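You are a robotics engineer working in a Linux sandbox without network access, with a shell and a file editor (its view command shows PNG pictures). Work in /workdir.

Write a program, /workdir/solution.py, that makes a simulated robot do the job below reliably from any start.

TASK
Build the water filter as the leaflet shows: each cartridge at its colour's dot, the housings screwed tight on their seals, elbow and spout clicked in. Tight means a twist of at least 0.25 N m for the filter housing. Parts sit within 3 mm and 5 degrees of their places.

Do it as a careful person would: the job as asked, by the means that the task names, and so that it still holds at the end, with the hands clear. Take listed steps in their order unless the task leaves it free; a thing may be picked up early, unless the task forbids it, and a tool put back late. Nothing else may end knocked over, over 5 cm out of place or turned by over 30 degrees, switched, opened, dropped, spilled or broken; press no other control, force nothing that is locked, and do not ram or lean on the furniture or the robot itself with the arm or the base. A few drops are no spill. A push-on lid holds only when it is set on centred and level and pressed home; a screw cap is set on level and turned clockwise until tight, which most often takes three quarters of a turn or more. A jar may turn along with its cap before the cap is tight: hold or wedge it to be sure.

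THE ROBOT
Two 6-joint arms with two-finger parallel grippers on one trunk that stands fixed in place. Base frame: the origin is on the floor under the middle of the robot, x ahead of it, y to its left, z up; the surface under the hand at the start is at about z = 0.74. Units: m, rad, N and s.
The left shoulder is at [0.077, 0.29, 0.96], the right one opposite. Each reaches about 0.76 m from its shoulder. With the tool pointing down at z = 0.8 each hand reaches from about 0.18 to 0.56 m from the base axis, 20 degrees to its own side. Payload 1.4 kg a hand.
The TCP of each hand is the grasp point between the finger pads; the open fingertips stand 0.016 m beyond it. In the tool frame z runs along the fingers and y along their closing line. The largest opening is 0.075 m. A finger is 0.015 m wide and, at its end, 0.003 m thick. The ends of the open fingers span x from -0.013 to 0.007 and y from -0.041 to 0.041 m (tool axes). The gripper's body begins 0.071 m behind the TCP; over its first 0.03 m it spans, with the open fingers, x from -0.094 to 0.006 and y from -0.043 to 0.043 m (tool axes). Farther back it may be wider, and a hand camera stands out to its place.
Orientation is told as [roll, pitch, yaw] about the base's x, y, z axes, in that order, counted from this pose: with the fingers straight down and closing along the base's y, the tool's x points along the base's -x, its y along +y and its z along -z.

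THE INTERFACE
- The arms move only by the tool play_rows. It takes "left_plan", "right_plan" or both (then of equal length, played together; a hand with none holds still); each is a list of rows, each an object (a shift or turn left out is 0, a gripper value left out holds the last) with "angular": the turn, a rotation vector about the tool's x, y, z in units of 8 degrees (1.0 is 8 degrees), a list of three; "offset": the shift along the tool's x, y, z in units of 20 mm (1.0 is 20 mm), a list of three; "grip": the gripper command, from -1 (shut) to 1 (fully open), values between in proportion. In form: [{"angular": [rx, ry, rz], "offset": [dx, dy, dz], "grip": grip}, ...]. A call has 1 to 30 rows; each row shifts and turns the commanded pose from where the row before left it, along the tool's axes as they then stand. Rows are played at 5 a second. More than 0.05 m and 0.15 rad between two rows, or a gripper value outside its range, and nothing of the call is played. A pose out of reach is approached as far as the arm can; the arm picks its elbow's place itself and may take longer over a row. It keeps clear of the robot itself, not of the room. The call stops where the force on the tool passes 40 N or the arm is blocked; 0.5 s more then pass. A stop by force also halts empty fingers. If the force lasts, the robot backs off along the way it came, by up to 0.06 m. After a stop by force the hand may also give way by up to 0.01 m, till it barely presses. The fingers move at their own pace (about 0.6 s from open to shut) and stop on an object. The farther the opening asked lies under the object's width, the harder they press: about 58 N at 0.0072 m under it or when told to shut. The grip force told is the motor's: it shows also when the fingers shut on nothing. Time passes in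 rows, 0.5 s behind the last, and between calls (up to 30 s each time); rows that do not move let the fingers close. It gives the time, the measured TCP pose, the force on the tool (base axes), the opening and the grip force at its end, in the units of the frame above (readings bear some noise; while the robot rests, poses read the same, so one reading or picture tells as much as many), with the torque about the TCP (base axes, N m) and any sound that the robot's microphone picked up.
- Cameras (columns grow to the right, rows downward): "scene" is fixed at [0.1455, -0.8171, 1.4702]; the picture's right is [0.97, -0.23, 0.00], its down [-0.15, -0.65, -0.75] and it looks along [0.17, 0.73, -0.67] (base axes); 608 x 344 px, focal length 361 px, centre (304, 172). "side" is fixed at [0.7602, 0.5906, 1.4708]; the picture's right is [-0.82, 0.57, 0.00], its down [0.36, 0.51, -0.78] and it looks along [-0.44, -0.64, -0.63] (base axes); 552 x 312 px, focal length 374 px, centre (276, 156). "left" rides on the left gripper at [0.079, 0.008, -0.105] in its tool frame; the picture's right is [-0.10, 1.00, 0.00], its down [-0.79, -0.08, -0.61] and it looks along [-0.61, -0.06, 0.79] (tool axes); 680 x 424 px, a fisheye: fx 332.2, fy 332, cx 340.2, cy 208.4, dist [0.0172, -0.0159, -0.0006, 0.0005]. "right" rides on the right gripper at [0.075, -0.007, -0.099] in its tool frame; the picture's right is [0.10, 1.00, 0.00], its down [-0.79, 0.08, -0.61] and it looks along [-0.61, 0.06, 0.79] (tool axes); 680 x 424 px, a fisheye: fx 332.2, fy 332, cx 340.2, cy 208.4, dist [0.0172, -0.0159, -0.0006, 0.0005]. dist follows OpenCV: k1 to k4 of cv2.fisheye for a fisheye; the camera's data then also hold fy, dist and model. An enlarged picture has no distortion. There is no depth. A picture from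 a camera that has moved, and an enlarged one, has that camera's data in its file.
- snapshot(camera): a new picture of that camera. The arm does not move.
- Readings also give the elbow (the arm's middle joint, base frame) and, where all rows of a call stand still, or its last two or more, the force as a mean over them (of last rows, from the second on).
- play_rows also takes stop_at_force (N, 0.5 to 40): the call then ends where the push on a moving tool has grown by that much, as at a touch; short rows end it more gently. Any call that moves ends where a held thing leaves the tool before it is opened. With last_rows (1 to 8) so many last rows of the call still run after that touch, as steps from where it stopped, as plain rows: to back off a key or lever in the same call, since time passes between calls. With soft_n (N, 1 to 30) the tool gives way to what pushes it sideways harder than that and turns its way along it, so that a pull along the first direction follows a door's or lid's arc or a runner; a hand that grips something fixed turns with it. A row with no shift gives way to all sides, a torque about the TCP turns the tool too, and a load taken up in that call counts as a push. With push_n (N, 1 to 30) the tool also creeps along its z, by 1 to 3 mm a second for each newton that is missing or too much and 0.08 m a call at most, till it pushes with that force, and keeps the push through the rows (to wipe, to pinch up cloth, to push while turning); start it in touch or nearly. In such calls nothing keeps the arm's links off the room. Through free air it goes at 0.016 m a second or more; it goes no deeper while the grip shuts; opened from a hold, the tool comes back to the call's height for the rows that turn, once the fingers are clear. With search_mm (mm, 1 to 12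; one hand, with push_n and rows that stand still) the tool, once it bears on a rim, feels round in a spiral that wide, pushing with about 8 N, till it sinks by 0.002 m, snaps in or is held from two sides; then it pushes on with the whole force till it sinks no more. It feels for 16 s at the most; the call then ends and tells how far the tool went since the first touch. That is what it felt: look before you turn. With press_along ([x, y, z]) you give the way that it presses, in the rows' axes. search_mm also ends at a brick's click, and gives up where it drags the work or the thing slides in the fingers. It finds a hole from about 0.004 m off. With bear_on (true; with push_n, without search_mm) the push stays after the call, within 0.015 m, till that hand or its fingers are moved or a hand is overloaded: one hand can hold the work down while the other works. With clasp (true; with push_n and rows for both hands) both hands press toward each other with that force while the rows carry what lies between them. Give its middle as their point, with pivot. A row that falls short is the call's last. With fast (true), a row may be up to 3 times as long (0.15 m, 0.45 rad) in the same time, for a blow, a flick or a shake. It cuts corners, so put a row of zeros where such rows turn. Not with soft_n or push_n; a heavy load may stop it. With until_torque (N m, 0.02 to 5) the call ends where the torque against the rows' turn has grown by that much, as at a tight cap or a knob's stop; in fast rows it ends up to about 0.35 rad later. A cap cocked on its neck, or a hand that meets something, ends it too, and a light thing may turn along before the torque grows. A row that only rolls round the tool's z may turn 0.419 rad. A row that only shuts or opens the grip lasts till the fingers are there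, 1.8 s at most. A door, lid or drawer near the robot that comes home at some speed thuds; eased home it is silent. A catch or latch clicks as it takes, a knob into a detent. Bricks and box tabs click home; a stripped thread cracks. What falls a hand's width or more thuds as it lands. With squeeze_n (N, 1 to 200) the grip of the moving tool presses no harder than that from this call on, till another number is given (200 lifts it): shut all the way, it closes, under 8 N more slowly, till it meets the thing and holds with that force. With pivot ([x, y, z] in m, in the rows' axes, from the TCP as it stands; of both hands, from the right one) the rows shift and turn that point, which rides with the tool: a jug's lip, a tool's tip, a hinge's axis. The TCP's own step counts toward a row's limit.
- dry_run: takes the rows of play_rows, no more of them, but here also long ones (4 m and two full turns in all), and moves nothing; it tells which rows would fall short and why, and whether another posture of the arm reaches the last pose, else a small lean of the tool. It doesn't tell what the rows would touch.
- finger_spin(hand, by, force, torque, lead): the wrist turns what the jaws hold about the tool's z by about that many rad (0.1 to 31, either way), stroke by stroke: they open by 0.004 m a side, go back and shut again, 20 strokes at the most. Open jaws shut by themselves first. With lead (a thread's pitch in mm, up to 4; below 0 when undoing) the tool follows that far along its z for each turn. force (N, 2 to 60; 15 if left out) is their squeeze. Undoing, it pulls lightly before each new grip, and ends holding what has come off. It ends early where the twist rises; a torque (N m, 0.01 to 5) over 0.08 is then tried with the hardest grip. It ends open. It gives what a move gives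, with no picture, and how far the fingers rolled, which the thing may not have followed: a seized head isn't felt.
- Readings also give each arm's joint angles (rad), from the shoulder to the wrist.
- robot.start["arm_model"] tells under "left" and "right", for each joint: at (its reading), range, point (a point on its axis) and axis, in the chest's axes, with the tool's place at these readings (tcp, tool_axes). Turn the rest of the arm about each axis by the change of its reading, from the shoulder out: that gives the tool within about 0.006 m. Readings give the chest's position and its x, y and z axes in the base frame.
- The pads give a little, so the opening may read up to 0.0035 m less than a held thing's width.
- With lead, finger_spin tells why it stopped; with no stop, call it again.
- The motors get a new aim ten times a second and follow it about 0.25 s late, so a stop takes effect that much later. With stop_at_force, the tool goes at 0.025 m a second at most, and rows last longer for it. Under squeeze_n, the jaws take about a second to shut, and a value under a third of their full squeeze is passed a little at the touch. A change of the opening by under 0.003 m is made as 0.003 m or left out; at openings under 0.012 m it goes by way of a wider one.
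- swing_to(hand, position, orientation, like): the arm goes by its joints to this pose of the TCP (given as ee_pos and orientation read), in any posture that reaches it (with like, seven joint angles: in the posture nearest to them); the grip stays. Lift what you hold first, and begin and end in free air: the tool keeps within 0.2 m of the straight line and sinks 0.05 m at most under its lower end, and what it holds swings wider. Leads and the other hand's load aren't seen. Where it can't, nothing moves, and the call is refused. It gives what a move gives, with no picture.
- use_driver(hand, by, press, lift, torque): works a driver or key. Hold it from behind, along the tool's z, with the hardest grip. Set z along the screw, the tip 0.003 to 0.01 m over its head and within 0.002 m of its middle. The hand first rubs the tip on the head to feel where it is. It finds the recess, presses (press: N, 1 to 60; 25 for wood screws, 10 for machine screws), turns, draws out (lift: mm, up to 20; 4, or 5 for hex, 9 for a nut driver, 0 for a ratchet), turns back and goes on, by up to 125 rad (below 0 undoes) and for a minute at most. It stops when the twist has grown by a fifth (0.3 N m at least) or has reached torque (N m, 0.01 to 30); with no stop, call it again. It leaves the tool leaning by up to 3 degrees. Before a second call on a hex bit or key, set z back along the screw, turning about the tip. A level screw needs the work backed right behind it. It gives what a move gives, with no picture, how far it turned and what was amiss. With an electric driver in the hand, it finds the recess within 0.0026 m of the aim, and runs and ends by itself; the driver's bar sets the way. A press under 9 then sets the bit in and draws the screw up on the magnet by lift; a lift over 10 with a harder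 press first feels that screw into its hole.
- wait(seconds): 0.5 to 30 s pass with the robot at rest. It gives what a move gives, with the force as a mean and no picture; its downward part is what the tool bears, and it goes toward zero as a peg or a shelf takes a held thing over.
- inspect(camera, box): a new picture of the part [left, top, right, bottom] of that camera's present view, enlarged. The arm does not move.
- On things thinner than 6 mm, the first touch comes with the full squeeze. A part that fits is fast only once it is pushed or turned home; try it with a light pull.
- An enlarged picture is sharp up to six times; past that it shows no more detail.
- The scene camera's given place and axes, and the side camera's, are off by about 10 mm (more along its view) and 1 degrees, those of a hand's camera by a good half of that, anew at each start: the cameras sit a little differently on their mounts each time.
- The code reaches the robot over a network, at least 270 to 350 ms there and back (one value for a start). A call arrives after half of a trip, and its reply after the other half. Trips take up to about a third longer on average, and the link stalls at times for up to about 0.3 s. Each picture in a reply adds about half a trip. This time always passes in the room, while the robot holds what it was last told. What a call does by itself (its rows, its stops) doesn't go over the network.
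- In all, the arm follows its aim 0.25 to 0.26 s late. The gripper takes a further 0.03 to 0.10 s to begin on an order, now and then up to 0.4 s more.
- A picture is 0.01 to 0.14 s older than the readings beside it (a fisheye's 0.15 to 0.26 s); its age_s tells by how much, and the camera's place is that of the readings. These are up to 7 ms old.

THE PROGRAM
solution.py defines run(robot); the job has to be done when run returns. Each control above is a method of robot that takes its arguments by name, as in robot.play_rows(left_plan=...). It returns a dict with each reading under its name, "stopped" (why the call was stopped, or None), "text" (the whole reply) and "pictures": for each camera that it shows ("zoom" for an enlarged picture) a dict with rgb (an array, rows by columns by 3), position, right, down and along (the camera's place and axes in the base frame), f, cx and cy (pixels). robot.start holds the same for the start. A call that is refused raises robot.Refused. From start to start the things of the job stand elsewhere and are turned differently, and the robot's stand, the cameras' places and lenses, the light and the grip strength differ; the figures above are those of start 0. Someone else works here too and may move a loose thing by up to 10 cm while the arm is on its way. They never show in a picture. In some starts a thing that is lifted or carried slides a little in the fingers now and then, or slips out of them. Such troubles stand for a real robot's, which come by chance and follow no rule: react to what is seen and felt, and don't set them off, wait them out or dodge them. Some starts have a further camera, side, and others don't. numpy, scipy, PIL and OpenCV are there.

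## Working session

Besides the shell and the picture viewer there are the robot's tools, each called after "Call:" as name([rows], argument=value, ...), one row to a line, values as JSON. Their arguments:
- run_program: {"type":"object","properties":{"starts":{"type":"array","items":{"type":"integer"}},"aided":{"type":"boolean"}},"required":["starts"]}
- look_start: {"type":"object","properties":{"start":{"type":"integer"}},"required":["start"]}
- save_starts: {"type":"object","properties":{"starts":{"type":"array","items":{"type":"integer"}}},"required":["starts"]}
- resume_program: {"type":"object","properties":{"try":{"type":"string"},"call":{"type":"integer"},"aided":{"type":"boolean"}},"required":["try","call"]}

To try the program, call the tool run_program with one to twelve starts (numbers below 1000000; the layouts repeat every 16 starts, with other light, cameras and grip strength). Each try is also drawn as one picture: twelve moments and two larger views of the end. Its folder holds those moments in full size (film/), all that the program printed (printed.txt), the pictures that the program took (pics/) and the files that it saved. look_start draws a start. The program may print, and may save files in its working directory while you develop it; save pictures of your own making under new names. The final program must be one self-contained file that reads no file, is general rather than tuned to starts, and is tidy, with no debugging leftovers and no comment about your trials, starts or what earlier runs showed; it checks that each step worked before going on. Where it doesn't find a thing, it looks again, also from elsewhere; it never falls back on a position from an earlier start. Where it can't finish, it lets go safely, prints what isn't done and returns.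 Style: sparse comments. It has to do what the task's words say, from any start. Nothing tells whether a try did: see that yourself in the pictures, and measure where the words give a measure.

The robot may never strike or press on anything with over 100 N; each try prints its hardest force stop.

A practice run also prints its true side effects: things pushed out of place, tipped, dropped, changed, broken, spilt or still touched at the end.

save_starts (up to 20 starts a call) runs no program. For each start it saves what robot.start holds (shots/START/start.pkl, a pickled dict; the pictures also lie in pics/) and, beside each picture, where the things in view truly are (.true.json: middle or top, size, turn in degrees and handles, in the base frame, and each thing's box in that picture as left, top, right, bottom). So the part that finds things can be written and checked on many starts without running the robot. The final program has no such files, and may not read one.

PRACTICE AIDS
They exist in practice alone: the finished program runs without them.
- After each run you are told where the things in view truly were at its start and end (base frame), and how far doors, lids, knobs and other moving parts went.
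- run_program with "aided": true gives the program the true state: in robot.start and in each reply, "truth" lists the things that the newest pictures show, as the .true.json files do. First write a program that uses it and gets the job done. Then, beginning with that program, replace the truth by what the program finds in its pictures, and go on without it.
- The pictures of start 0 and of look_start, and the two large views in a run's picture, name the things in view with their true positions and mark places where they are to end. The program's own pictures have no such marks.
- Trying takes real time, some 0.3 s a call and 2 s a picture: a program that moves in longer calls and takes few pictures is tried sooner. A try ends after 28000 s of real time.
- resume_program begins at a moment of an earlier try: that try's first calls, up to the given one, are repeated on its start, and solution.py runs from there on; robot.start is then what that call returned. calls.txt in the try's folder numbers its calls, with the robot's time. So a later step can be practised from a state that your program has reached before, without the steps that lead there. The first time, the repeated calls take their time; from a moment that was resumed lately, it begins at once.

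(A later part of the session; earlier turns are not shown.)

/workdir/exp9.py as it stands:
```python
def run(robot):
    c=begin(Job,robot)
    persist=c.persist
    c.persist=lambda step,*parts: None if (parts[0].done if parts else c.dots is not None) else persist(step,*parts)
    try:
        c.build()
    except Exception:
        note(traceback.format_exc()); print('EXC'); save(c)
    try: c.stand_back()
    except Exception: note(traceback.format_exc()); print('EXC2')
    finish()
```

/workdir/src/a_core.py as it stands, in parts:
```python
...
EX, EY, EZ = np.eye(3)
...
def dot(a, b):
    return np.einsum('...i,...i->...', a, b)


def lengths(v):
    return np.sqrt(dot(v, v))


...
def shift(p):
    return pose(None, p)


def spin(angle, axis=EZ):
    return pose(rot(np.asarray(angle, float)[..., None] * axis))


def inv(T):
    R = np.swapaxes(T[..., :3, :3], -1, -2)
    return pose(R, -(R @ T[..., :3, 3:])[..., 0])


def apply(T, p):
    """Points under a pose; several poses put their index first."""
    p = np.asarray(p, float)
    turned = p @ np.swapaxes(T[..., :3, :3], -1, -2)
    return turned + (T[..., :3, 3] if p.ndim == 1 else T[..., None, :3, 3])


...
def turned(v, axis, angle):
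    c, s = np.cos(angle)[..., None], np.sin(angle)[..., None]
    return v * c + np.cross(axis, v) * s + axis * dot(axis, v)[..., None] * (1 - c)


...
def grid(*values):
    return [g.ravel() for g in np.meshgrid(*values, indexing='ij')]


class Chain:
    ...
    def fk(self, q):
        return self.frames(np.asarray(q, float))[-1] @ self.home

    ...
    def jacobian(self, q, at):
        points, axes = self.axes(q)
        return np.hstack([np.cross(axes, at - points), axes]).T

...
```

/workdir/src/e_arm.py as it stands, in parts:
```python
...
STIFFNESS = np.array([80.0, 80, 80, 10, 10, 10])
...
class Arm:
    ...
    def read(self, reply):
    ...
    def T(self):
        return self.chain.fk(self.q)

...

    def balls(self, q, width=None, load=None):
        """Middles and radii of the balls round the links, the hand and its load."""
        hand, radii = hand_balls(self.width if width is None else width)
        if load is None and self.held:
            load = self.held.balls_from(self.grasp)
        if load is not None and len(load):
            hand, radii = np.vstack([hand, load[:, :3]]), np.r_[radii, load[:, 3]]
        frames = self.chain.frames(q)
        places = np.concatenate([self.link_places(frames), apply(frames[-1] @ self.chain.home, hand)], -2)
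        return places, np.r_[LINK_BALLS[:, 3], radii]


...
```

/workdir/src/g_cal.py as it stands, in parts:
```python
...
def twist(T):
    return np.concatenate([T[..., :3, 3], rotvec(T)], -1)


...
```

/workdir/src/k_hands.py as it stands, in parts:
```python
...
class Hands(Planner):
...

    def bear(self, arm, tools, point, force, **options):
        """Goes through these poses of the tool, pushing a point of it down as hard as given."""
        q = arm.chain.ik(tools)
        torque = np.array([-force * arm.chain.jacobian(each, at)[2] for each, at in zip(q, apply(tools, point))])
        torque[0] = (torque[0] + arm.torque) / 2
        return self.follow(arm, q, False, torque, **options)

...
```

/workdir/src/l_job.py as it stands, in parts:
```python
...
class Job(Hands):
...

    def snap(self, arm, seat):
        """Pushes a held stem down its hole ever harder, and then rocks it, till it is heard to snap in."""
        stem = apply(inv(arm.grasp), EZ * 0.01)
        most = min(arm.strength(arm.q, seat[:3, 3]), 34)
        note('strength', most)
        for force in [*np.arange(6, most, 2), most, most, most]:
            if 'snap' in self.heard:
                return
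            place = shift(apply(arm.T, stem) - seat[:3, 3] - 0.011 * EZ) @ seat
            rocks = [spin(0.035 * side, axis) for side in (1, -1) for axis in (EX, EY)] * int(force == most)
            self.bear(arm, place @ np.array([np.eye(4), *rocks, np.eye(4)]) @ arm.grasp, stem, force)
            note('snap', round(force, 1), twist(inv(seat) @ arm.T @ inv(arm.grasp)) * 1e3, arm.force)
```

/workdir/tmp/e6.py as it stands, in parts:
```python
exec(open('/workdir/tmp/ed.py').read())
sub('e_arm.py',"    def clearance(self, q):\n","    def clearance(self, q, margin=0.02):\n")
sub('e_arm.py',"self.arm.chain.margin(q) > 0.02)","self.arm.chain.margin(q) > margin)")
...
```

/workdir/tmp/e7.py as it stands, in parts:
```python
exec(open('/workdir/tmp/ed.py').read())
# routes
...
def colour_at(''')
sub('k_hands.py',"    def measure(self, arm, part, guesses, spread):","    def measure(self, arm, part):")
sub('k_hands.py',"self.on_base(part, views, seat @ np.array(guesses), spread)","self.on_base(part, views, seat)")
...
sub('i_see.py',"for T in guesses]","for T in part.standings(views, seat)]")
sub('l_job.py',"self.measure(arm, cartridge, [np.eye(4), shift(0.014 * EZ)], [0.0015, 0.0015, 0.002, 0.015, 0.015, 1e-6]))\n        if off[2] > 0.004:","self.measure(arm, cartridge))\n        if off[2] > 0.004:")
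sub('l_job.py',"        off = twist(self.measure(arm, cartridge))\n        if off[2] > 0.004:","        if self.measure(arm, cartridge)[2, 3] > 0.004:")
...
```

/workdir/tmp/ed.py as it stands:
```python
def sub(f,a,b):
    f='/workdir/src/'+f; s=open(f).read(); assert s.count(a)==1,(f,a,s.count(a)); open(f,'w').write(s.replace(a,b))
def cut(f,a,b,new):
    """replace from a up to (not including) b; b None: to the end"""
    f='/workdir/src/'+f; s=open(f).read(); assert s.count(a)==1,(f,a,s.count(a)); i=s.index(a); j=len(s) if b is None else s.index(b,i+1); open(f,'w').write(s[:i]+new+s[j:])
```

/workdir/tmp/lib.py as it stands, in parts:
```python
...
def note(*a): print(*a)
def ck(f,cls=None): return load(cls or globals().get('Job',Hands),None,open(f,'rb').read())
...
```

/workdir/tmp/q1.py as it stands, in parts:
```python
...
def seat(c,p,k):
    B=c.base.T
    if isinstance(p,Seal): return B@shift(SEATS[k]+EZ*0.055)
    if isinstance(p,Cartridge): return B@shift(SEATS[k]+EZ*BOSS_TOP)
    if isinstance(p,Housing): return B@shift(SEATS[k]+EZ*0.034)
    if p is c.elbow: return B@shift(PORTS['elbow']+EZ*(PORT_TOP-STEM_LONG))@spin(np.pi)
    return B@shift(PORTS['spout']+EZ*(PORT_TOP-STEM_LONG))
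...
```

```bash
cd /workdir && cat src/i_see.py src/a_core.py
```

```text
# ---------------------------------------------------------------- keeping track of the things

SLIDES = [np.array([x, 0, z, 0, turn, 0]) for turn in (0, -0.18, 0.18)
          for x, z in [(0, 0), *(0.008 * np.array([np.cos(a), np.sin(a)]) for a in np.arange(6) * np.pi / 3)]]


class Watch(Cell):
    """Knows where the things of the job are."""

    def __init__(self, robot):
        super().__init__(robot)
        self.base, self.leaflet, self.rest = Base('base'), Leaflet('leaflet'), Rest('wooden rest')
        self.seals = [Seal('seal') for _ in SEATS]
        self.cartridges = [Cartridge('cartridge') for _ in SEATS]
        self.housings = [Housing('housing') for _ in SEATS]
        self.elbow, self.spout = Elbow('elbow'), Spout('spout')
        self.things = [self.base, self.leaflet, *self.cartridges, *self.seals, self.elbow, *self.housings,
                       self.spout, self.rest]
        self.dots = None

    def missing(self):
        return [t for t in self.things if t.T is None]

    def survey(self):
        views = self.scan(WORK_AREA, 16)
        self.base.T = self.calibrate(views)
        views = self.search(views)
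        dots = apply(self.base.T, SEATS * [1, 0, 0] + [0, DOT_Y, PLATE[2]])
        self.dots = colour_names([colour_at(views, dot + ball_ring(0, 0.004, 0, 5)[:, :3]) for dot in dots])
        shades = [colour_at(views, apply(c.T, ball_ring(0.085, 0.0135, 0, 8)[:, :3])) for c in self.cartridges]
        for cartridge, shade in zip(self.cartridges, colour_names(shades)):
            cartridge.name, cartridge.shade = f'{shade} cartridge', shade

    def search(self, views):
        """Looks in these pictures, and then in more, till every thing is found; gives them all."""
        chart = Chart(views)
        for more in (10, 10, 10, 0):
            for kind in dict.fromkeys(type(t) for t in self.missing()):
                self.seek(chart, [t for t in self.missing() if type(t) is kind])
                self.unseen = UNSEEN if self.leaflet.T is None else UNSEEN[:1]
            if not self.missing():
                self.unseen = []
                return chart.views
            note('missing', [t.name for t in self.missing()])
            chart.add(self.scan(WORK_AREA, more))
        raise Trouble('not found: ' + ', '.join(t.name for t in self.missing()))

    def seek(self, chart, wanted):
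        kind = wanted[0]
        others = lambda: [t for t in self.things if t.T is not None and not self.holder(t)
                          and {type(t), type(kind)} != {Seal, Rest}]
        free = ~footprint(others(), 0.008) & (chart.X[:, None] > 0.16) & (np.abs(chart.Y) < 0.66)
        if kind is self.leaflet:
            free &= chart.X[:, None] > self.base.T[0, 3]
        doubtful = []

        def accept(T):
            thing = wanted.pop(0)
            thing.T = T
            free[footprint([thing], 0.012)] = False

        for score, guess in islice(chart.guesses(kind, free), 8 + 5 * len(wanted)):
            share, T = locate(kind, chart.views, guess)
            if share > kind.sure and not self.overlaps(kind, T, others()):
                accept(T)
            else:
                doubtful.append((score * share, share, T))
            if not wanted:
                return
        for _, share, T in sorted(doubtful, key=lambda d: -d[0])[:2 + len(wanted)]:
            if wanted and share > 0.3 and not self.overlaps(kind, T, others()):
                share, T = locate(kind, self.close_looks(kind, T, 2), T) if isinstance(kind, Part) else (1, T)
                if share > kind.sure - 0.15:
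                    accept(T)

    def overlaps(self, thing, T, others):
        inner = [(T @ solid.T)[:3, 3] for solid in thing.solids] + [apply(T, thing.middle)]
        return any(solid.moved(t.T).distance(np.array(inner)).min() < -0.001 for t in others for solid in t.solids)

    def holder(self, thing):
        return next((arm for arm in self.arms if arm.held is thing), None)

    def in_sight(self, arm, cameras, points, skip=()):
        """For each camera pose, the share of the points that nothing hides."""
        eyes = cameras[:, :3, 3]
        block_gripper(arm.lens, inv(arm.mount), arm.width)
        p = apply(inv(cameras), points)
        shown = arm.lens.clear(arm.lens.pixel(p), lengths(p))
        arm.lens.blocked[:] = 9
        rays = points[:, None] + unit(eyes[:, None] - points)[:, :, None] * np.arange(0.012, 0.17, 0.012)[:, None]
        other = self.other(arm)
        places, radii = other.balls(other.q, load=np.zeros((0, 4)))
        rays = rays.reshape(-1, *rays.shape[2:])
        zero = np.zeros(rays.shape[1])
        known = [solid for solid in self.solids(skip) if solid not in self.unseen]
        free = np.minimum(solid_gaps(rays, zero, known), ball_gaps(rays, zero, places, radii + 0.002)) > 0
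        return (shown & free.reshape(shown.shape)).mean(1)

    def good_view(self, arm, points, skip, unlike=(), near=0.17, far=0.36, low=0.3, alone=False):
        """The worth and joint angles of a look at these points, from a side unlike those given."""
        middle = points.mean(0)
        q, cameras = self.viewpoints(self.space(arm, alone=alone, berth=0.02), middle, near, far, low, 200)
        if not len(q):
            return 0.0, None
        way = cameras[:, :3, 3] - middle
        worth = self.in_sight(arm, cameras, points, skip) ** 2 * (near / lengths(way)) ** 0.5
        for side in unlike:
            worth *= lengths(np.cross(unit(way), unit(side))) ** 2
        worth *= 1 - 0.15 * np.minimum(joint_length(q - arm.q), 1)
        return worth.max(), q[worth.argmax()]

    def close_looks(self, thing, T, count):
        """Enlarged pictures of what lies at T, from several sides."""
        points, views = apply(T, thing.balls[::len(thing.balls) // 6 + 1, :3]), []
        for _ in range(count):
            unlike = [view.T[:3, 3] - points.mean(0) for view in views]
            options = [(*self.good_view(arm, points, [thing], unlike, low=0.6, alone=True), arm)
                       for arm in self.arms if not arm.held]
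            worth, q, arm = max(options, key=lambda option: option[0])
            if worth > 0:
                views += self.visit([(arm, q)], apply(T, thing.middle), thing.reach + 0.025)
        return views

    def look_over(self, lost):
        """Looks round where a thing was last known to be, and finds it and whatever else has moved there again."""
        last = apply(lost.T, lost.middle)
        distance = lengths((WORK_AREA - last)[:, :2])
        self.park_both()
        self.unseen = UNSEEN[:1]
        views = self.scan(WORK_AREA[distance < distance.min() + 0.2], 8)
        if lost is self.base:
            found = find_base(views)
            self.move_base(self.base.T if found is None else found)
        for thing in self.things[2:]:
            if thing.T is None or self.holder(thing) or thing.mounted and thing is not lost:
                continue
            if thing is lost or sum(shown_points(view, thing.T, thing.outline) > 20 for view in views) > 2:
                share, T = locate(thing, views, thing.T, 0.003)
                note('look over', thing.name, round(share, 2), twist(inv(thing.T) @ T) * 1e3)
                if share < thing.sure - 0.1:
                    thing.T, thing.mounted = None, False
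                elif not thing.mounted:
                    thing.T = T
        self.search(views)

    def move_base(self, T):
        for thing in self.things:
            if thing.mounted:
                thing.T = T @ inv(self.base.T) @ thing.T
        self.base.T = T

    def near(self, point, but=None):
        return [t for t in self.things if t not in (self.base, but) and t.T is not None and norm(t.T[:3, 3] - point) < 0.3]

    def camera_errors(self, views, at, doubt=1.0):
        """A fit without terms: x[:6] is free for a part, x[6:9] moves the base, and six more each picture's camera."""
        base = np.array([0.0015, 0.0015, 0.005]) * doubt
        fit = Fit([], np.r_[[1e-6] * 6, base, np.tile([0.0012] * 3 + [0.004] * 3, len(views))])
        fit.error = lambda x, k: shift(at) @ nudge(x[6 * k + 9:6 * k + 15]) @ shift(-at)
        fit.views, fit.base = views, self.base.T
        return fit

    def register(self, views, at, doubt=1.0):
        """Such a fit of the base in these pictures."""
        fit, outline = self.camera_errors(views, at, doubt), behind(self.base.outline, self.base.T, self.near(at))
        fit.terms = [(view, outline, lambda x, k=k, view=view: inv(fit.error(x, k) @ view.T) @ fit.base @ flat_move(x[6:9]))
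                     for k, view in enumerate(views)]
        if doubt > 1:
            fit.search(20).search(10)
        return fit.search(5).refine((3, 2))

    def adopt(self, fit):
        """Takes over what such a fit says of the base and of the arms."""
        self.move_base(fit.base @ flat_move(fit.x[6:9]))
        for k, view in enumerate(fit.views):
            view.T = fit.error(fit.x, k) @ view.T
        for arm, k in {view.arm: k for k, view in enumerate(fit.views)}.items():
            arm.trim = arm.trim + np.nan_to_num(arm.chain.ik(fit.error(fit.x, k) @ arm.T) - arm.q)

    def sight_base(self, views, at):
        """Such a fit, tried more widely where the base is not where it was."""
        fit = self.register(views, at)
        if fit.share < 0.55:
            wide = self.register(views, at, 6)
            fit = wide if wide.share > fit.share + 0.05 else fit
        note('base', round(fit.share, 2), fit.count, fit.x[6:] * 1e3)
        if fit.share < 0.4:
            drawfit(fit, 'lostbase')
            raise Lost(self.base)
        return fit

    def gauge(self, arm, views, at=None):
        """Finds how a part sits in the hand, whose own picture is the first; with at, also against the base there.

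        Gives the share of the part's outline that was seen.
        """
        part, tool = arm.held, arm.T
        part.T = tool @ inv(arm.grasp)
        known = self.camera_errors(views, tool[:3, 3]) if at is None else self.sight_base(views, at)
        spread = np.array([0.002, 0.0008, 0.002, 0.015, 0.04, 0.015])
        if not part.round:
            spread[3:] = np.maximum(spread[3:], 0.05 * np.abs(arm.grasp[2, :3]))
        outline = behind(part.outline, part.T, self.near(part.T[:3, 3], part) + [self.base])

        def laid(grasp, others):
            held = lambda x: known.error(x, 0) @ tool @ nudge(x[:6]) @ inv(grasp)
            terms = [(view, outline, lambda x, k=k, view=view: inv(known.error(x, k) @ view.T) @ held(x))
                     for k, view in enumerate(views)]
            fit = Fit(terms + others, np.r_[spread, known.spread[6:]], known.x).search(8).search(4).refine((3, 2))
            fit.terms, fit.grasp = terms, grasp @ inv(nudge(fit.x[:6]))
            return fit.refine([0])

        fit = laid(arm.grasp, known.terms)
        if fit.share < 0.6 or fit.count < 20:
            note('gauge first', round(fit.share, 2), fit.count)
            tried = [laid(arm.grasp @ nudge(slide), []) for slide in SLIDES]
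            wide = laid(max(tried, key=lambda each: each.worth).grasp, known.terms)
            fit = wide if wide.worth > 1.1 * fit.worth else fit
        note('gauge', part.name, round(fit.share, 2), fit.count, twist(inv(fit.grasp) @ arm.grasp) * 1e3, fit.x[6:15] * 1e3)
        drawfit(fit, 'gauge')
        share = fit.share * min(1, fit.count / 30)
        if share > 0.3:
            known.x, arm.grasp = fit.x, fit.grasp
        self.adopt(known)
        part.T = arm.T @ inv(arm.grasp)
        return share

    def on_base(self, part, views, seat):
        """The share of a part's outline that these registered pictures show, and its pose."""
        def laid(T, reach):
            outline = behind(part.outline, T, self.near(T[:3, 3], part) + [self.base], 0.0003)
            fit = Fit([(view, outline, lambda x, view=view: inv(view.T) @ T @ nudge(x)) for view in views], part.give)
            fit.search(reach).refine((3, 2, 2))
            return fit, T @ nudge(fit.x)

        fits = [laid(laid(T, 8)[1], 4) for T in part.standings(views, seat)]
        fit, T = max(fits, key=lambda each: each[0].worth)
        note('on base', part.name, [round(f.share, 2) for f, _ in fits], fit.count, twist(inv(self.base.T) @ T) * 1e3)
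        drawfit(fit, 'onbase')
        return fit.share, T
from contextlib import suppress
from functools import lru_cache
from itertools import islice, permutations

import cv2
import numpy as np
from scipy.ndimage import maximum_filter1d, minimum_filter1d
from scipy.spatial.transform import Rotation

TABLE, BACK = 0.74, 0.04
EX, EY, EZ = np.eye(3)
DOWN = np.diag([-1.0, 1.0, -1.0])
HANDS = ('left', 'right')


# ---------------------------------------------------------------- geometry

def dot(a, b):
    return np.einsum('...i,...i->...', a, b)


def lengths(v):
    return np.sqrt(dot(v, v))


def unit(v):
    return v / (lengths(v)[..., None] + 1e-12)


def norm(v):
    return float(np.linalg.norm(v))


def rot(v):
    v = np.asarray(v, float)
    if v.ndim == 1:
        return cv2.Rodrigues(v.reshape(3, 1))[0]
    return Rotation.from_rotvec(v.reshape(-1, 3)).as_matrix().reshape(v.shape + (3,))


def rotvec(R):
    return Rotation.from_matrix(R[..., :3, :3]).as_rotvec()


def pose(R=None, p=(0, 0, 0)):
    R, p = np.eye(3) if R is None else np.asarray(R, float), np.asarray(p, float)
    T = np.zeros(np.broadcast_shapes(R.shape[:-2], p.shape[:-1]) + (4, 4))
    T[..., :3, :3], T[..., :3, 3], T[..., 3, 3] = R, p, 1
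    return T


def shift(p):
    return pose(None, p)


def spin(angle, axis=EZ):
    return pose(rot(np.asarray(angle, float)[..., None] * axis))


def inv(T):
    R = np.swapaxes(T[..., :3, :3], -1, -2)
    return pose(R, -(R @ T[..., :3, 3:])[..., 0])


def apply(T, p):
    """Points under a pose; several poses put their index first."""
    p = np.asarray(p, float)
    turned = p @ np.swapaxes(T[..., :3, :3], -1, -2)
    return turned + (T[..., :3, 3] if p.ndim == 1 else T[..., None, :3, 3])


def wrap(a):
    return (a + np.pi) % (2 * np.pi) - np.pi


def nudge(x):
    """A pose from a shift and a rotation vector."""
    return pose(rot(x[3:6]), x[:3])


def frame(z, x, p=(0, 0, 0)):
    """The pose with this z axis whose x axis lies nearest to x."""
    z = unit(z)
    y = unit(np.cross(z, x))
    x = np.cross(y, z)
    return pose(np.stack(np.broadcast_arrays(x, y, z), -1), p)


def tool_down(p, yaw=0.0, pitch=0.0):
    """Fingers down; a positive pitch swings them forward, away from the camera."""
    return shift(p) @ spin(yaw) @ spin(pitch, -EY) @ pose(DOWN)


def backed(tool, distance=BACK):
    return tool @ shift(-distance * EZ)


def raised(T, height):
    return shift(height * EZ) @ T


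def blend(A, B, t):
    t = np.asarray(t, float)[..., None]
    R = A[:3, :3] @ rot(t * rotvec(A[:3, :3].T @ B[:3, :3]))
    return pose(R, A[:3, 3] + t * (B[:3, 3] - A[:3, 3]))


def gap(A, B):
    """Distance and angle between two poses."""
    return norm(A[:3, 3] - B[:3, 3]), norm(rotvec(A[:3, :3].T @ B[:3, :3]))


def angle_about(axis, a, b):
    return np.arctan2(dot(axis, np.cross(a, b)), dot(a, b) - dot(axis, a) * dot(axis, b))


def turned(v, axis, angle):
    c, s = np.cos(angle)[..., None], np.sin(angle)[..., None]
    return v * c + np.cross(axis, v) * s + axis * dot(axis, v)[..., None] * (1 - c)


def ramp(x, low, high):
    return np.clip((x - low) / (high - low), 0, 1)


def grid(*values):
    return [g.ravel() for g in np.meshgrid(*values, indexing='ij')]


class Chain:
    """Kinematics of one arm: a yaw, three parallel pitches and a two-axis wrist."""
    USED = [0, 1, 3, 4, 5, 6]

    def __init__(self, model, chest):
        pick = lambda key: np.array(model[key], float)[self.USED]
        self.q0, self.limits = pick('at'), pick('range')
        self.point = apply(chest, pick('point'))
        self.axis = unit(pick('axis') @ chest[:3, :3].T)
        R = Rotation.from_matrix(np.array(model['tool_axes']).T).as_matrix()
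        self.home = chest @ pose(R, model['tcp'])
        self.wrist = self.point[5] + self.axis[5] * (self.axis[5] @ (self.point[4] - self.point[5]))

    def frames(self, q):
        out, T = [], np.eye(4)
        for i in range(6):
            R = rot((q[..., i, None] - self.q0[i]) * self.axis[i])
            T = T @ pose(R, self.point[i] - R @ self.point[i])
            out.append(T)
        return out

    def fk(self, q):
        return self.frames(np.asarray(q, float))[-1] @ self.home

    def axes(self, q):
        """A point on each joint's axis, and the axis."""
        F = np.stack(self.frames(q), -3)
        turn = lambda v: (F[..., :3, :3] @ v[:, :, None])[..., 0]
        return turn(self.point) + F[..., :3, 3], turn(self.axis)

    def jacobian(self, q, at):
        points, axes = self.axes(q)
        return np.hstack([np.cross(axes, at - points), axes]).T

    def ik(self, T):
        """Elbow-up joint angles; not a number where the pose is too far away."""
        ax, pt, n = self.axis, self.point, self.axis[1]
        G = T @ inv(self.home)
        wrist = apply(G, self.wrist) - pt[0]
        yaw = angle_about(ax[0], self.wrist - pt[0], wrist)
        wrist, z, x = (turned(v, ax[0], -yaw) for v in (wrist, G[..., :3, :3] @ ax[5], G[..., :3, :3] @ ax[4]))
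        sense = np.sign(np.cross(ax[4], ax[5]) @ n)
        side = sense * (np.arcsin(np.clip(z @ n, -1, 1)) - np.arcsin(ax[5] @ n))
        total = angle_about(n, turned(ax[5], ax[4], side), z)
        roll = angle_about(ax[5], ax[4], turned(turned(x, n, -total), ax[4], -side))
        flat = lambda v: v - n * dot(n, v)[..., None]
        goal = flat(wrist + pt[0] + turned(pt[3] - self.wrist, n, total) - pt[1])
        upper, fore = flat(pt[2] - pt[1]), flat(pt[3] - pt[2])
        c = (dot(goal, goal) - upper @ upper - fore @ fore) / (2 * norm(upper) * norm(fore))
        bend = angle_about(n, upper, fore)
        elbow = np.sign(bend) * np.arccos(np.where(np.abs(c) > 1, np.nan, c)) - bend
        lift = angle_about(n, upper + turned(fore, n, elbow), goal)
        d = np.stack([yaw, lift, elbow, total - lift - elbow, side, roll], -1)
        mid = self.limits.mean(1)
        return mid + wrap(self.q0 + d - mid)

    def margin(self, q):
        """Least distance of a joint from its end (rad); negative where out of reach."""
        room = np.minimum(q - self.limits[:, 0], self.limits[:, 1] - q) - [0, 0, 0.45, 0, 0.15, 0]
        return np.nan_to_num(room.min(-1), nan=-1.0)
```

```bash
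cd /workdir && cat src/f_rig.py src/g_map.py; cat tmp/q7.py tmp/lib.py tmp/ed.py
```

```text
# ---------------------------------------------------------------- moving

class Trouble(Exception):
    """A step did not go as planned."""


class Stopped(Trouble):
    """The robot ended a move at a force or a torque."""


class Short(Trouble):
    """The robot did not go all the way."""


class Lost(Trouble):
    """A thing is not where it was taken to be."""

    def __init__(self, thing, why='is not where it was'):
        super().__init__(f'the {thing.name} {why}')
        self.thing = thing


class Rig:
    """The robot's controls, in terms of true poses."""

    def __init__(self, robot):
        self.robot = robot
        self.left, self.right = self.arms = [Arm(name, robot.start) for name in HANDS]
        self.rng = np.random.default_rng(1)
        self.heard = ''

    def other(self, arm):
        return self.right if arm is self.left else self.left

    def call(self, control, moving=None, **arguments):
        try:
            reply = getattr(self.robot, control)(**arguments)
        except self.robot.Refused as refusal:
            raise Trouble(f'{control} was refused: {refusal}')
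        self.heard += str(reply.get('heard', ''))
        stopped = reply.get('stopped') or ''
        if 'left_ee_pos' in reply:
            for arm in self.arms:
                arm.read(reply)
        if stopped and moving:
            moving.aim, moving.sense, moving.torque = moving.reading.copy(), np.zeros(6), np.zeros(6)
        for arm in self.arms:
            if arm.held and (arm.width < 0.4 * arm.span or arm is moving and 'left the tool' in stopped):
                part, arm.held = arm.held, None
                part.T = shift(arm.T[:3, 3] * [1, 1, 0]) @ part.rests[0][0]
                raise Lost(part, 'slipped out of the fingers')
        if stopped and moving:
            raise Stopped(f'the {moving.name} arm was {stopped}')
        return reply

    def rows(self, arm, aims):
        T = arm.chain.fk(np.vstack([arm.aim, aims]))
        steps = inv(T[:-1]) @ T[1:]
        return [{'offset': (D[:3, 3] / 0.02).tolist(), 'angular': (rotvec(D) / np.radians(8)).tolist()}
                for D in steps]

    def split(self, arm, aims, step, turn):
        """The same way in rows that are no longer than this."""
        out, last = [], arm.aim
        for aim in aims:
            T = arm.chain.fk(np.linspace(last, aim, 9))
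            D = inv(T[:-1]) @ T[1:]
            size = max(lengths(D[:, :3, 3]).max() / step, lengths(rotvec(D)).max() / turn)
            out.extend(np.linspace(last, aim, int(8 * size) + 2)[1:])
            last = aim
        return np.array(out)

    def play(self, arm, aims, step=0.035, turn=0.135, **options):
        """Commands these joint angles one after the other."""
        aims = self.split(arm, aims, step, turn)
        for first in range(0, len(aims), 30):
            part = aims[first:first + 30]
            rows, arm.aim = self.rows(arm, part), part[-1]
            reply = self.call('play_rows', arm, **{arm.name + '_plan': rows}, **options)
            if 'out of reach' in reply['text']:
                arm.aim = arm.reading + np.clip(arm.aim - arm.reading, -BAND, BAND)
                raise Short(f'the {arm.name} arm fell short')
        return reply

    def follow(self, arm, way, free=True, torque=0.0, **options):
        """Goes along true joint angles, leading each joint by its friction and by the torque that it is to give.

        free: nothing is touched, so what the arm falls short by is made up for in the next move.
        """
        way = np.atleast_2d(way)
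        if np.isnan(way).any():
            raise Trouble(f'a pose is out of reach of the {arm.name} arm')
        aims, last = [], arm.q
        for q, arm.torque in zip(way, np.broadcast_to(torque, way.shape)):
            moved = np.abs(q - last) > 0.0015
            arm.sense, last = np.where(moved, np.sign(q - last), arm.sense), np.where(moved, q, last)
            aims.append(q - arm.error(q, arm.sense) + arm.sense * BAND + arm.torque / STIFFNESS)
        reply = self.play(arm, aims, **options)
        if free:
            arm.aim = arm.aim + 0.6 * np.clip(arm.q - way[-1], -0.04, 0.04)
        return reply

    def line(self, arm, goal, step=0.012, turn=0.1, **options):
        start = arm.T
        distance, angle = gap(start, goal)
        n = int(max(distance / step, angle / turn)) + 1
        return self.follow(arm, arm.chain.ik(blend(start, goal, np.arange(1, n + 1) / n)), **options)

    def settle(self, arm, goal, way, within=0.001, point=(0, 0, 0), tries=4):
        """Comes up to a pose along this way again and again, till this point of the tool is where goal has it."""
        q, aim = arm.chain.ik(goal), apply(goal, point)
        run_up = q - arm.chain.ik(shift(-0.005 * way) @ goal)
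        run_up = np.where(run_up < 0, -1, 1) * np.maximum(np.abs(run_up), BAND)
        for _ in range(tries):
            miss = apply(arm.T, point) - aim
            if norm(miss - 0.6 * way * (way @ miss)) < within and gap(arm.T, goal)[1] < 0.015:
                break
            self.follow(arm, q - run_up * np.array([[1], [1], [0.5], [0]]))
        return norm(apply(arm.T, point) - aim)

    def grip(self, arm, width, squeeze=200):
        row = {'grip': float(np.clip(2 * width / OPEN - 1, -1, 1))}
        return self.call('play_rows', arm, **{arm.name + '_plan': [row]}, squeeze_n=squeeze)

    def look(self, arm, at=None, size=0.1):
        """A picture of the hand's camera; with at, enlarged to show size metres round that point."""
        camera = arm.T @ arm.mount
        if at is None:
            pic = self.call('snapshot', camera=arm.name)['pictures'][arm.name]
        else:
            p = apply(inv(camera), at)
            half = np.clip(arm.lens.f[0] * np.arctan(size / norm(p)), 40, 190)
            middle = np.clip(arm.lens.pixel(p), half, [arm.lens.w - half, arm.lens.h - half])
            part = [int(round(v)) for v in np.r_[middle - half, middle + half]]
            pic = self.call('inspect', camera=arm.name, box=part)['pictures']['zoom']
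        view = View(pic)
        view.arm, view.reading, view.sense, view.width, view.T = arm, arm.reading, arm.sense, arm.width, camera
        block_gripper(view, inv(arm.mount), arm.width)
        other = self.other(arm)
        block_gripper(view, inv(camera) @ other.T, other.width)
        places, radii = other.balls(other.q, load=np.zeros((0, 4)))
        block_balls(view, places[radii > 0.014], radii[radii > 0.014])
        return view


# ---------------------------------------------------------------- finding things on the table

# Each colour: its tint against the table's, and the range in which that begins to count.
COLOURS = {'red': (RED, 0.2, 0.6), 'blue': (BLUE, 0.2, 0.6), 'wood': (WOOD, 0.05, 0.3),
           'clear': (BLUE, -0.04, 0.12)}


class Chart:
    """Level maps of the work area, put together from several pictures."""
    STEP, LEVELS = 0.003, TABLE + np.array([0.002, 0.01, 0.028, 0.098, 0.114])
    X, Y = np.arange(0.09, 0.84, STEP), np.arange(-0.72, 0.72, STEP)

    def __init__(self, views):
        self.views = []
        self.sums = np.zeros((len(self.LEVELS), len(self.X), len(self.Y), 3 + len(COLOURS)), np.float32)
        self.add(views)

    def add(self, views):
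        for view in views:
            uv, weight = self.cells(view, TABLE)
            light = np.log(sample(view.soft, uv) + 8)[weight > 0.1]
            view.table = np.median(light, 0) if len(light) > 200 else np.log(np.median(view.soft, (0, 1)) + 8)
            edges = view.edges()
            for z, sums in zip(self.LEVELS, self.sums):
                uv, weight = self.cells(view, z, 1)
                shown = weight > 0
                if shown.any():
                    a, b = (unit(np.gradient(uv, axis=k)[shown]) for k in (0, 1))
                    xx, xy, yy = sample(edges, uv[shown]).T
                    form = lambda a, b: (xx * a[:, 0] * b[:, 0] + yy * a[:, 1] * b[:, 1]
                                         + xy * (a[:, 0] * b[:, 1] + a[:, 1] * b[:, 0]))
                    colour = np.log(sample(view.soft, uv[shown]) + 8) - view.table
                    maps = [np.ones(len(a)), form(a, a) - form(b, b), 2 * form(a, b)]
                    maps += [ramp(colour @ tint, low, high) for tint, low, high in COLOURS.values()]
                    sums[shown] += (np.array(maps) * weight[shown]).T
            self.views.append(view)

    def cells(self, view, z, every=6):
        x, y = self.X[::every], self.Y[::every]
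        world = np.stack(np.broadcast_arrays(x[:, None], y, z), -1)
        p = apply(inv(view.T), world)
        depth = lengths(p)
        uv = view.pixel(p)
        steep = (view.T[2, 3] - z) / depth
        return uv, view.clear(uv, depth) * np.minimum(1, 0.35 / depth) ** 2 * np.clip(2 * steep - 0.6, 0, 1)

    def layer(self, level, name):
        """The pictures' mean at a level: of the direction of edges (as a doubled angle), or of a colour."""
        sums = self.sums[level]
        return sums[..., 1 + ['cos', 'sin', *COLOURS].index(name)] / (sums[..., 0] + 0.15)

    def match(self, thing, T):
        """For each cell: how well the maps agree with the thing standing there as T has it at the origin."""
        rows = thing.outline(apply(inv(T), [0, 0, 3.0]))
        p, t = apply(T, rows[:, :3]), rows[:, 3:6] @ T[:3, :3].T
        level = np.abs(self.LEVELS - np.median(p[rows[:, 12] > 0, 2])).argmin()
        keep = (rows[:, 12] > 0) & (np.abs(p[:, 2] - self.LEVELS[level]) < 0.022)
        n = int(thing.reach / self.STEP) + 8
        at, angle = tuple(np.round(p[keep, :2].T / self.STEP).astype(int) + n), 2 * np.arctan2(t[keep, 1], t[keep, 0])
        fit = lambda name, kernel: cv2.filter2D(self.layer(level, name), -1, kernel.astype(np.float32),
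                                                borderType=cv2.BORDER_CONSTANT)
        cos, sin = np.zeros((2, 2 * n + 1, 2 * n + 1))
        np.add.at(cos, at, -np.cos(angle) / len(angle))
        np.add.at(sin, at, -np.sin(angle) / len(angle))
        score = fit('cos', cos) + fit('sin', sin)
        if not thing.colour:
            return score
        s = np.arange(-n, n + 1) * self.STEP
        cells = np.stack(np.broadcast_arrays(s[:, None], s, apply(T, thing.middle)[2]), -1)
        d = np.min([solid.moved(T).distance(cells) for solid in thing.coloured], 0)
        core, ring, side = d < 0.001, (d > 0.004) & (d < 0.018), cells[..., :2] @ unit(T[:2, 0])
        around = np.maximum(*[fit(thing.colour, half / half.sum()) for half in (ring & (side > 0), ring & (side < 0))])
        return np.sqrt(np.maximum(fit(thing.colour, core / core.sum()) - around, 0) * np.maximum(score + 0.25, 0))

    def guesses(self, thing, free=None):
        """The likeliest poses of a thing, best first; the cells that are free may change on the way."""
        poses, best = [], np.zeros((len(thing.rests), len(self.X), len(self.Y)))
        index = best.astype(int)
        for n, (rest, turn) in enumerate(thing.rests):
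            poses.append(spin(np.linspace(-turn, turn, int(2 * turn * thing.reach / 0.006) + 1)) @ rest)
            for k, T in enumerate(poses[-1]):
                score = self.match(thing, T)
                index[n][score > best[n]], best[n] = k, np.maximum(score, best[n])
        while True:
            if free is not None:
                best *= free
            k, i, j = np.unravel_index(best.argmax(), best.shape)
            yield float(best[k, i, j]), shift([self.X[i], self.Y[j], 0]) @ poses[k][index[k][i, j]]
            best[k, np.hypot(self.X[:, None] - self.X[i], self.Y - self.Y[j]) < min(0.7 * thing.reach + 0.01, 0.06)] = 0


def shown_points(view, T, outline):
    X = inv(view.T) @ T
    return place_outline(view, X, outline(inv(X)[:3, 3]))[2].sum() * min(1, 0.3 / norm(X[:3, 3]))


def find_base(views):
    """The base's pose as one of the pictures has it, or None."""
    best = 0.5, None
    guesses = islice(Chart(views).guesses(Base('base')), 4)
    for guess in [T @ spin(flip) for _, T in guesses for flip in (0, np.pi)]:
        for view in sorted(views, key=lambda v: -shown_points(v, guess, base_outline))[:3]:
            for yaw in (0, -0.08, 0.08):
                X, fit = sight_base(view, guess @ spin(yaw))
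                if fit.count > 100 and fit.share > best[0]:
                    T = view.T @ X
                    best = fit.share, shift([*T[:2, 3], TABLE]) @ spin(np.arctan2(T[1, 0], T[0, 0]))
        if best[0] > 0.8:
            break
    return best[1]


def sight(thing, view, T, spread):
    """A fit of one picture that moves a lying thing along the table; the rest is the camera's error."""
    middle = shift(apply(T, thing.middle))
    before, after = inv(view.T) @ middle, inv(middle) @ T
    fit = Fit([(view, thing.outline, lambda x: before @ nudge(x) @ after)],
              [spread, spread, 0.0012, 0.006, 0.006, min(spread / thing.reach, 0.15)])
    reach = np.clip(2.5 * spread * 332 / norm(before[:3, 3]), 4, 16)
    return fit.search(reach).search(reach / 2).refine((2, 2))


def locate(thing, views, T, spread=0.005, most=4):
    """How well the pictures show a thing that lies about at T, and where they have it."""
    shown = np.array([shown_points(view, T, thing.outline) for view in views])
    best = [views[k] for k in np.argsort(-shown)[:most] if shown[k] > max(0.4 * shown.max(), 8)]
    if not best:
        return 0.0, T
    for _ in range(3):
        fits = [sight(thing, view, T, spread) for view in best]
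        x, share = np.array([fit.x for fit in fits]), np.array([fit.share for fit in fits])
        agree = np.ones(len(fits))
        for _ in range(3):
            weight = share ** 4 * agree + 1e-9
            mean = weight @ x / weight.sum()
            agree = 1 / (1 + (lengths((x - mean) * [1, 1, 0, 0, 0, thing.reach]) / 0.006) ** 4)
        middle = shift(apply(T, thing.middle))
        T = middle @ flat_move(mean[[0, 1, 5]]) @ inv(middle) @ T
        if norm(mean * [1, 1, 0, 0, 0, thing.reach]) < 0.6 * spread:
            break
    return float(np.mean(share * agree)), T


def red_ring(views, T, points):
    """The pose near T in which these points of a ring fall on red in all the pictures."""
    rng, maps = np.random.default_rng(0), []
    for view in views:
        red = np.log(view.soft + 8) @ np.float32(RED)
        maps.append(cv2.distanceTransform(np.uint8(red < np.median(red) + 0.35), cv2.DIST_L2, 3) / view.f[0])
    x = rng.normal(size=(4000, 6)) * [0.008, 0.008, 0.006, 0.25, 0.25, 0]
    for far in np.geomspace(0.005, 0.0015, 6):
        poses, cost = T @ pose(rot(x[:, 3:]), x[:, :3]), 0
        for view, distances in zip(views, maps):
            p = apply(inv(view.T) @ poses, points)
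            uv, depth = view.pixel(p), lengths(p)
            cost += np.where(view.clear(uv, depth), np.minimum(sample(distances, uv) * depth / far, 1), 0.5).mean(1)
        best = x[np.argsort(cost)[:30]]
        x = np.vstack([best, best[rng.integers(30, size=1500)] + rng.normal(size=(1500, 6)) * far * [0.4, 0.4, 0.4, 15, 15, 0]])
    return T @ nudge(best[0])


def colour_at(views, points):
    """The middling colour of these points against the table's."""
    seen = [np.zeros((1, 3))]
    for view in views:
        p = apply(inv(view.T), points)
        uv, depth = view.pixel(p), lengths(p)
        ok = view.clear(uv, depth) & (depth < 0.5)
        if ok.any():
            seen.append(np.log(sample(view.soft, uv[ok]) + 8) - view.table)
    return np.median(np.vstack(seen), 0)


def colour_names(colours):
    """Which of three colours is the green, the white and the black one."""
    green = int(np.argmax([c @ GREEN for c in colours]))
    white = max((k for k in range(3) if k != green), key=lambda k: colours[k].sum())
    return ['green' if k == green else 'white' if k == white else 'black' for k in range(3)]


def footprint(things, margin=0.0):
    """The cells of a chart that these things stand on."""
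    cells = np.stack(np.broadcast_arrays(Chart.X[:, None], Chart.Y, TABLE + 0.004), -1)
    taken = np.zeros(cells.shape[:2], bool)
    for thing in things:
        for solid in thing.solids:
            solid = solid.moved(thing.T)
            cells[..., 2] = solid.T[2, 3]
            taken |= solid.distance(cells) < margin
    return taken


def behind(outline, T, things, grow=0.001):
    """The outline of a thing at T, less what these things hide."""
    rods = [solid.moved(inv(T) @ thing.T) for thing in things for solid in thing.solids if len(solid.half) == 2]

    def shape(eye):
        rows = outline(eye)
        for solid in rods:
            a, b = apply(solid.T, [-EZ * solid.half[1], EZ * solid.half[1]])
            rows[hidden(rows[:, :3], eye, a, b, solid.half[0] + grow), 12] = 0
        return rows
    return shape
exec(open('/workdir/tmp/lib.py').read())
def note(*a): pass
def strength(self,q,at,F):
    points, axes = self.chain.axes(q)
    lead = axes * (dot(np.cross(axes, at - points),F) / STIFFNESS)[..., None]
    trail = np.cross(lead, self.chain.fk(q)[..., None, :3, 3] - points).sum(-2)
    return 1 / np.maximum(lengths(trail) / 0.1, lengths(lead.sum(-2)) / 0.3)
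for r in RUNS:
    c=offline(r,Job); B=c.base.T; line=r[-2:]
    for k in range(3):
        c.seals[k].T=B@shift(SEATS[k]+EZ*.03); c.cartridges[k].T=B@shift(SEATS[k]+EZ*BOSS_TOP); c.housings[k].T=B@shift(SEATS[k]+EZ*.034)
    for p in (c.elbow,c.spout):
        p.T=B@p.seat; best=[]
        for a in c.arms:
            ok=np.isfinite(c.stances(a,p,p.T,p.holds,0.,.001)[0])
            if ok.any():
                q=a.chain.ik(p.T@p.holds.poses[ok])
                best.append([np.max([strength(a,q,p.T[:3,3],EZ+t*turned(EX,EZ,np.array(az))) for az in np.arange(8)*np.pi/4]) for t in (0,.15,.25,.35)])
        line+='  '+str(np.max(best,0).round())
    print(line,flush=True)
import pickle,glob,json,time,sys
exec(''.join(open('/workdir/src/'+f).read() for f in sorted(__import__('os').listdir('/workdir/src')) if f[1]=='_'))
np.set_printoptions(precision=4,suppress=True,linewidth=200)
def draw(fit,sc=1.0,ims=None):
    out=[]
    for k,(view,place,rows,uv,n) in enumerate(fit.outlines()):
        im=cv2.resize(view.rgb[:,:,::-1].copy(),None,fx=sc,fy=sc,interpolation=cv2.INTER_CUBIC) if ims is None else ims[k]
        if len(rows):
          d,g=best_edges(*edge_peaks(view,uv,n,rows,2*view.zoom**.5),0,2*view.zoom**.5)
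          for p,dd,gg in zip(uv,d,g):
            cv2.circle(im,tuple(int(round(((a+.5)*sc-.5)*4)) for a in p),5,(0,255,0) if abs(dd)<1.2 and gg>0.25 else (0,0,255),-1,cv2.LINE_AA,2)
        out.append(im)
    return out
def mont(ims,cols=2,name='tmp/m.png',sc=1):
    h=max(i.shape[0] for i in ims); w=max(i.shape[1] for i in ims)
    ims=[cv2.copyMakeBorder(i,0,h-i.shape[0],0,w-i.shape[1],0) for i in ims]
    while len(ims)%cols: ims.append(ims[0]*0)
    m=np.vstack([np.hstack(ims[i:i+cols]) for i in range(0,len(ims),cols)])
    cv2.imwrite(name,cv2.resize(m,None,fx=sc,fy=sc,interpolation=cv2.INTER_AREA))
def toolT(d,h): return pose(Rotation.from_euler('xyz',d[h+'_orientation']).as_matrix()@DOWN,d[h+'_ee_pos'])

def oldviews(run,arms):
    out=[]
    for l in pickle.load(open(run+'/log.pkl','rb'))['log']:
        if l['cam'] not in HANDS: continue
        a=arms[HANDS.index(l['cam'])]; a.read(l['read']); v=View(l['pic']); v.arm,v.reading,v.width,v.tag,v.truth=a,a.reading.copy(),a.width,l['tag'],l['truth']; out.append(v)
    return out
def unpack(d,arms):
    v=View.__new__(View); v.__dict__.update(d); v.rgb=cv2.imdecode(d['rgb'],1); v.arm=arms[HANDS.index(d['arm'])]
    v.blocked=np.full((v.h,v.w),9.,np.float16); v.sense=getattr(v,'sense',np.zeros(6))
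    block_gripper(v,inv(v.arm.mount),v.width); return v
def survey(run):
    D=pickle.load(open(run+'/survey.pkl','rb')); arms=[Arm(h,D['start']) for h in HANDS]
    th={}
    for ts in D['truth']:
        for t in ts or []: th[t['name'],tuple(t['centre'])]=t
    return arms,[unpack(d,arms) for d in D['views']],list(th.values()),D

def calibrated(run):
    import os
    arms,V,th,D=survey(run); f=run+'/cal2.pkl'
    if not os.path.exists(f):
        for a in arms: fit_mount(a,[v for v in V if v.arm is a][:6])
        for v in V: v.T=camera_pose(v)
        c=Cell.__new__(Cell); c.arms=arms; S={}; B=c.learn(V,S,D['B']); B=c.learn(V,S,B)
        pickle.dump(([(a.offset,a.flex,a.mount,a.chain.__dict__,a.fingers) for a in arms],B),open(f,'wb'))
    C,B=pickle.load(open(f,'rb'))
    for a,c in zip(arms,C):
        a.offset,a.flex,a.mount,_,a.fingers=c; a.chain=Chain.__new__(Chain); a.chain.__dict__.update(c[3])
    for v in V: v.T=camera_pose(v); v.blocked[:]=9; block_gripper(v,inv(v.arm.mount),v.width)
    b=[t for t in th if 'base' in t['name']][0]; G=B@inv(pose(rot(EZ*np.radians(b['yaw'])),b['centre'][:2]+[.74]))
    for t in th: t['p']=apply(G,t['centre']); t['a']=np.radians(t['yaw'])+np.arctan2(G[1,0],G[0,0])
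    return arms,V,th,B

def offline(run,cls=None):
    """a planner with things placed from the survey pictures (cached)"""
    import os
    arms,V,th,B=calibrated(run); D=pickle.load(open(run+'/survey.pkl','rb'))
    class R: start=D['start']
    c=(cls or Planner)(R); c.left,c.right=c.arms=arms; c.base.T=B; f=run+'/things.pkl'
    for a in arms: a.reading=c.parked(a); a.width=OPEN
    if not os.path.exists(f):
        c.close_looks=lambda *a:V; c.scan=lambda *a:[]
        try: c.search(V)
        except Trouble as e: print(e)
        dots = apply(B, SEATS * [1, 0, 0] + [0, DOT_Y, PLATE[2]])
        print(run,colour_names([colour_at(V, d + ball_ring(0, 0.004, 0, 5)[:, :3]) for d in dots]),end=' ')
        sh=colour_names([colour_at(V, apply(k.T, ball_ring(0.085, 0.0135, 0, 8)[:, :3])) for k in c.cartridges])
        for k,s in zip(c.cartridges,sh): k.name=s+' '+k.name
        for t in c.things[1:]:
            if t.T is not None:
                m=apply(t.T,t.middle if t is not c.leaflet else [.0965,0,0]); print(round(1000*min(norm((m-u['p'])[:2]) for u in th if t.name.split()[0] in u['name'])),end=' ')
        print(flush=True)
        pickle.dump([(t.name,t.T) for t in c.things],open(f,'wb'))
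    for t,(n,T) in zip(c.things,pickle.load(open(f,'rb'))): t.name,t.T=n,T
    c.unseen=[]
    return c
RUNS=sorted(glob.glob('runs/009_start*'))+sorted(glob.glob('runs/010_start*'))
def zooms(f):
    D=pickle.load(open(f,'rb')); A=[type('A',(),dict(mount=D['mount'][h],name=h)) for h in HANDS]
    return [unpack(d,A) for d in D['views']],D
NOFILE=1
exec(open('/workdir/src/dev1.py').read())
def note(*a): print(*a)
def ck(f,cls=None): return load(cls or globals().get('Job',Hands),None,open(f,'rb').read())
def ck_at(run,n):
    """state at call n: the checkpoint before it, with the arms as the log has them"""
    f=[x for x in sorted(glob.glob(run+'/ck*')) if int(x[-8:-4])<=n][-1]; c=ck(f)
    for l in pickle.load(open(run+'/log.pkl','rb')):
        if l['n']>n: break
        if 'left_ee_pos' in l['r']:
            for a in c.arms: a.read(l['r'])
        if 'aim' in l: a=getattr(c,l['arm']); a.aim=l['aim']; a.trim=np.zeros(6)
    NCALL[0]=n; return c
def keep(c,name):
    import os
    save(c); os.replace(f'ck{NCALL[0]:04d}.pkl',name)
def sub(f,a,b):
    f='/workdir/src/'+f; s=open(f).read(); assert s.count(a)==1,(f,a,s.count(a)); open(f,'w').write(s.replace(a,b))
def cut(f,a,b,new):
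    """replace from a up to (not including) b; b None: to the end"""
    f='/workdir/src/'+f; s=open(f).read(); assert s.count(a)==1,(f,a,s.count(a)); i=s.index(a); j=len(s) if b is None else s.index(b,i+1); open(f,'w').write(s[:i]+new+s[j:])
```

```bash
cd /workdir && cp -r src tmp/src_bak3 && cat > tmp/e.py <<'E'
exec(open('/workdir/tmp/ed.py').read())
cut('e_arm.py','    def strength(self','    def balls(self','''    def strength(self, q, at, way=-EZ):
        """The hardest push at a point that the soft joints give before the robot takes the arm for blocked."""
        points, axes = self.chain.axes(q)
        lead = axes * (dot(np.cross(axes, at - points), way) / STIFFNESS)[..., None]
        trail = np.cross(lead, self.chain.fk(q)[..., None, :3, 3] - points).sum(-2)
        return 1 / np.maximum(lengths(trail) / 0.1, lengths(lead.sum(-2)) / 0.3)

''')
sub('k_hands.py','def bear(self, arm, tools, point, force, **options):','def bear(self, arm, tools, point, force, way=-EZ, **options):')
sub('k_hands.py','[-force * arm.chain.jacobian(each, at)[2] for','[force * way @ arm.chain.jacobian(each, at)[:3] for')
cut('l_job.py','    def snap(self',None,'''    def snap(self, arm, seat):
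        """Pushes a held stem down its hole ever harder, and then rocks it, till it is heard to snap in.

        Where the arm is too weak for a straight push, it pushes a little aslant.
        """
        stem = apply(inv(arm.grasp), EZ * 0.01)
        slant, azimuth = grid([0, 0.1, 0.2, 0.3], np.radians(range(0, 360, 30)))
        ways = slant[:, None] * turned(EX, EZ, azimuth) - EZ
        strength = arm.strength(arm.q, seat[:3, 3], ways[:, None])
        most = min(strength.max(), 34)
        note('strength', strength[0], most)
        for force in [*np.arange(6, most, 2), most, most, most]:
            if 'snap' in self.heard:
                return
            way = ways[np.argmin(np.where(strength >= force, slant - 0.001 * strength, np.inf))]
            place = shift(apply(arm.T, stem) - seat[:3, 3] - 0.011 * EZ) @ seat
            rocks = [spin(0.035 * side, axis) for side in (1, -1) for axis in (EX, EY)] * int(force == most)
            self.bear(arm, place @ np.array([np.eye(4), *rocks, np.eye(4)]) @ arm.grasp, stem, force, way)
            note('snap', round(force, 1), way, twist(inv(seat) @ arm.T @ inv(arm.grasp)) * 1e3, arm.force)
''')
E
python tmp/e.py && sh mk.sh src/dev1.py exp9.py && cat > tmp/mon.sh <<'E'
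#!/bin/sh
while true; do echo "$(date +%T) $(cat /sys/fs/cgroup/memory.current 2>/dev/null) $(ps -eo rss,comm | grep -i python | awk '{printf "%d ", $1/1024}')"; sleep 20; done
E
(nohup sh tmp/mon.sh > tmp/mon.txt 2>&1 &) ; cat > tmp/t.py <<'E'
exec(open('/workdir/tmp/lib.py').read())
c=ck('runs/046_start36/ck0274.pkl') if 0 else ck(sorted(glob.glob('runs/046_start36/ck*'))[-1])
a=c.left
slant, azimuth = grid([0, 0.1, 0.2, 0.3], np.radians(range(0, 360, 30)))
ways = slant[:, None] * turned(EX, EZ, azimuth) - EZ
print(a.strength(a.q,a.T[:3,3],ways[:,None]).round())
E
python tmp/t.py; df -h /workdir | tail -1; du -sh runs; free -m
```

```text
[14. 14. 14. 14. 14. 14. 14. 14. 14. 14. 14. 14. 15. 14. 14. 14. 14. 14. 14. 14. 14. 14. 15. 15. 15. 14. 14. 14. 13. 14. 14. 14. 14. 14. 15. 15. 15. 14. 13. 13. 13. 13. 13. 14. 14. 14. 15. 15.]
/dev/vda        252G  3.6G   78G   5% /
2.0G	runs
               total        used        free      shared  buff/cache   available
Mem:            3984         394        3338          13         477        3590
Swap:              0           0           0
```

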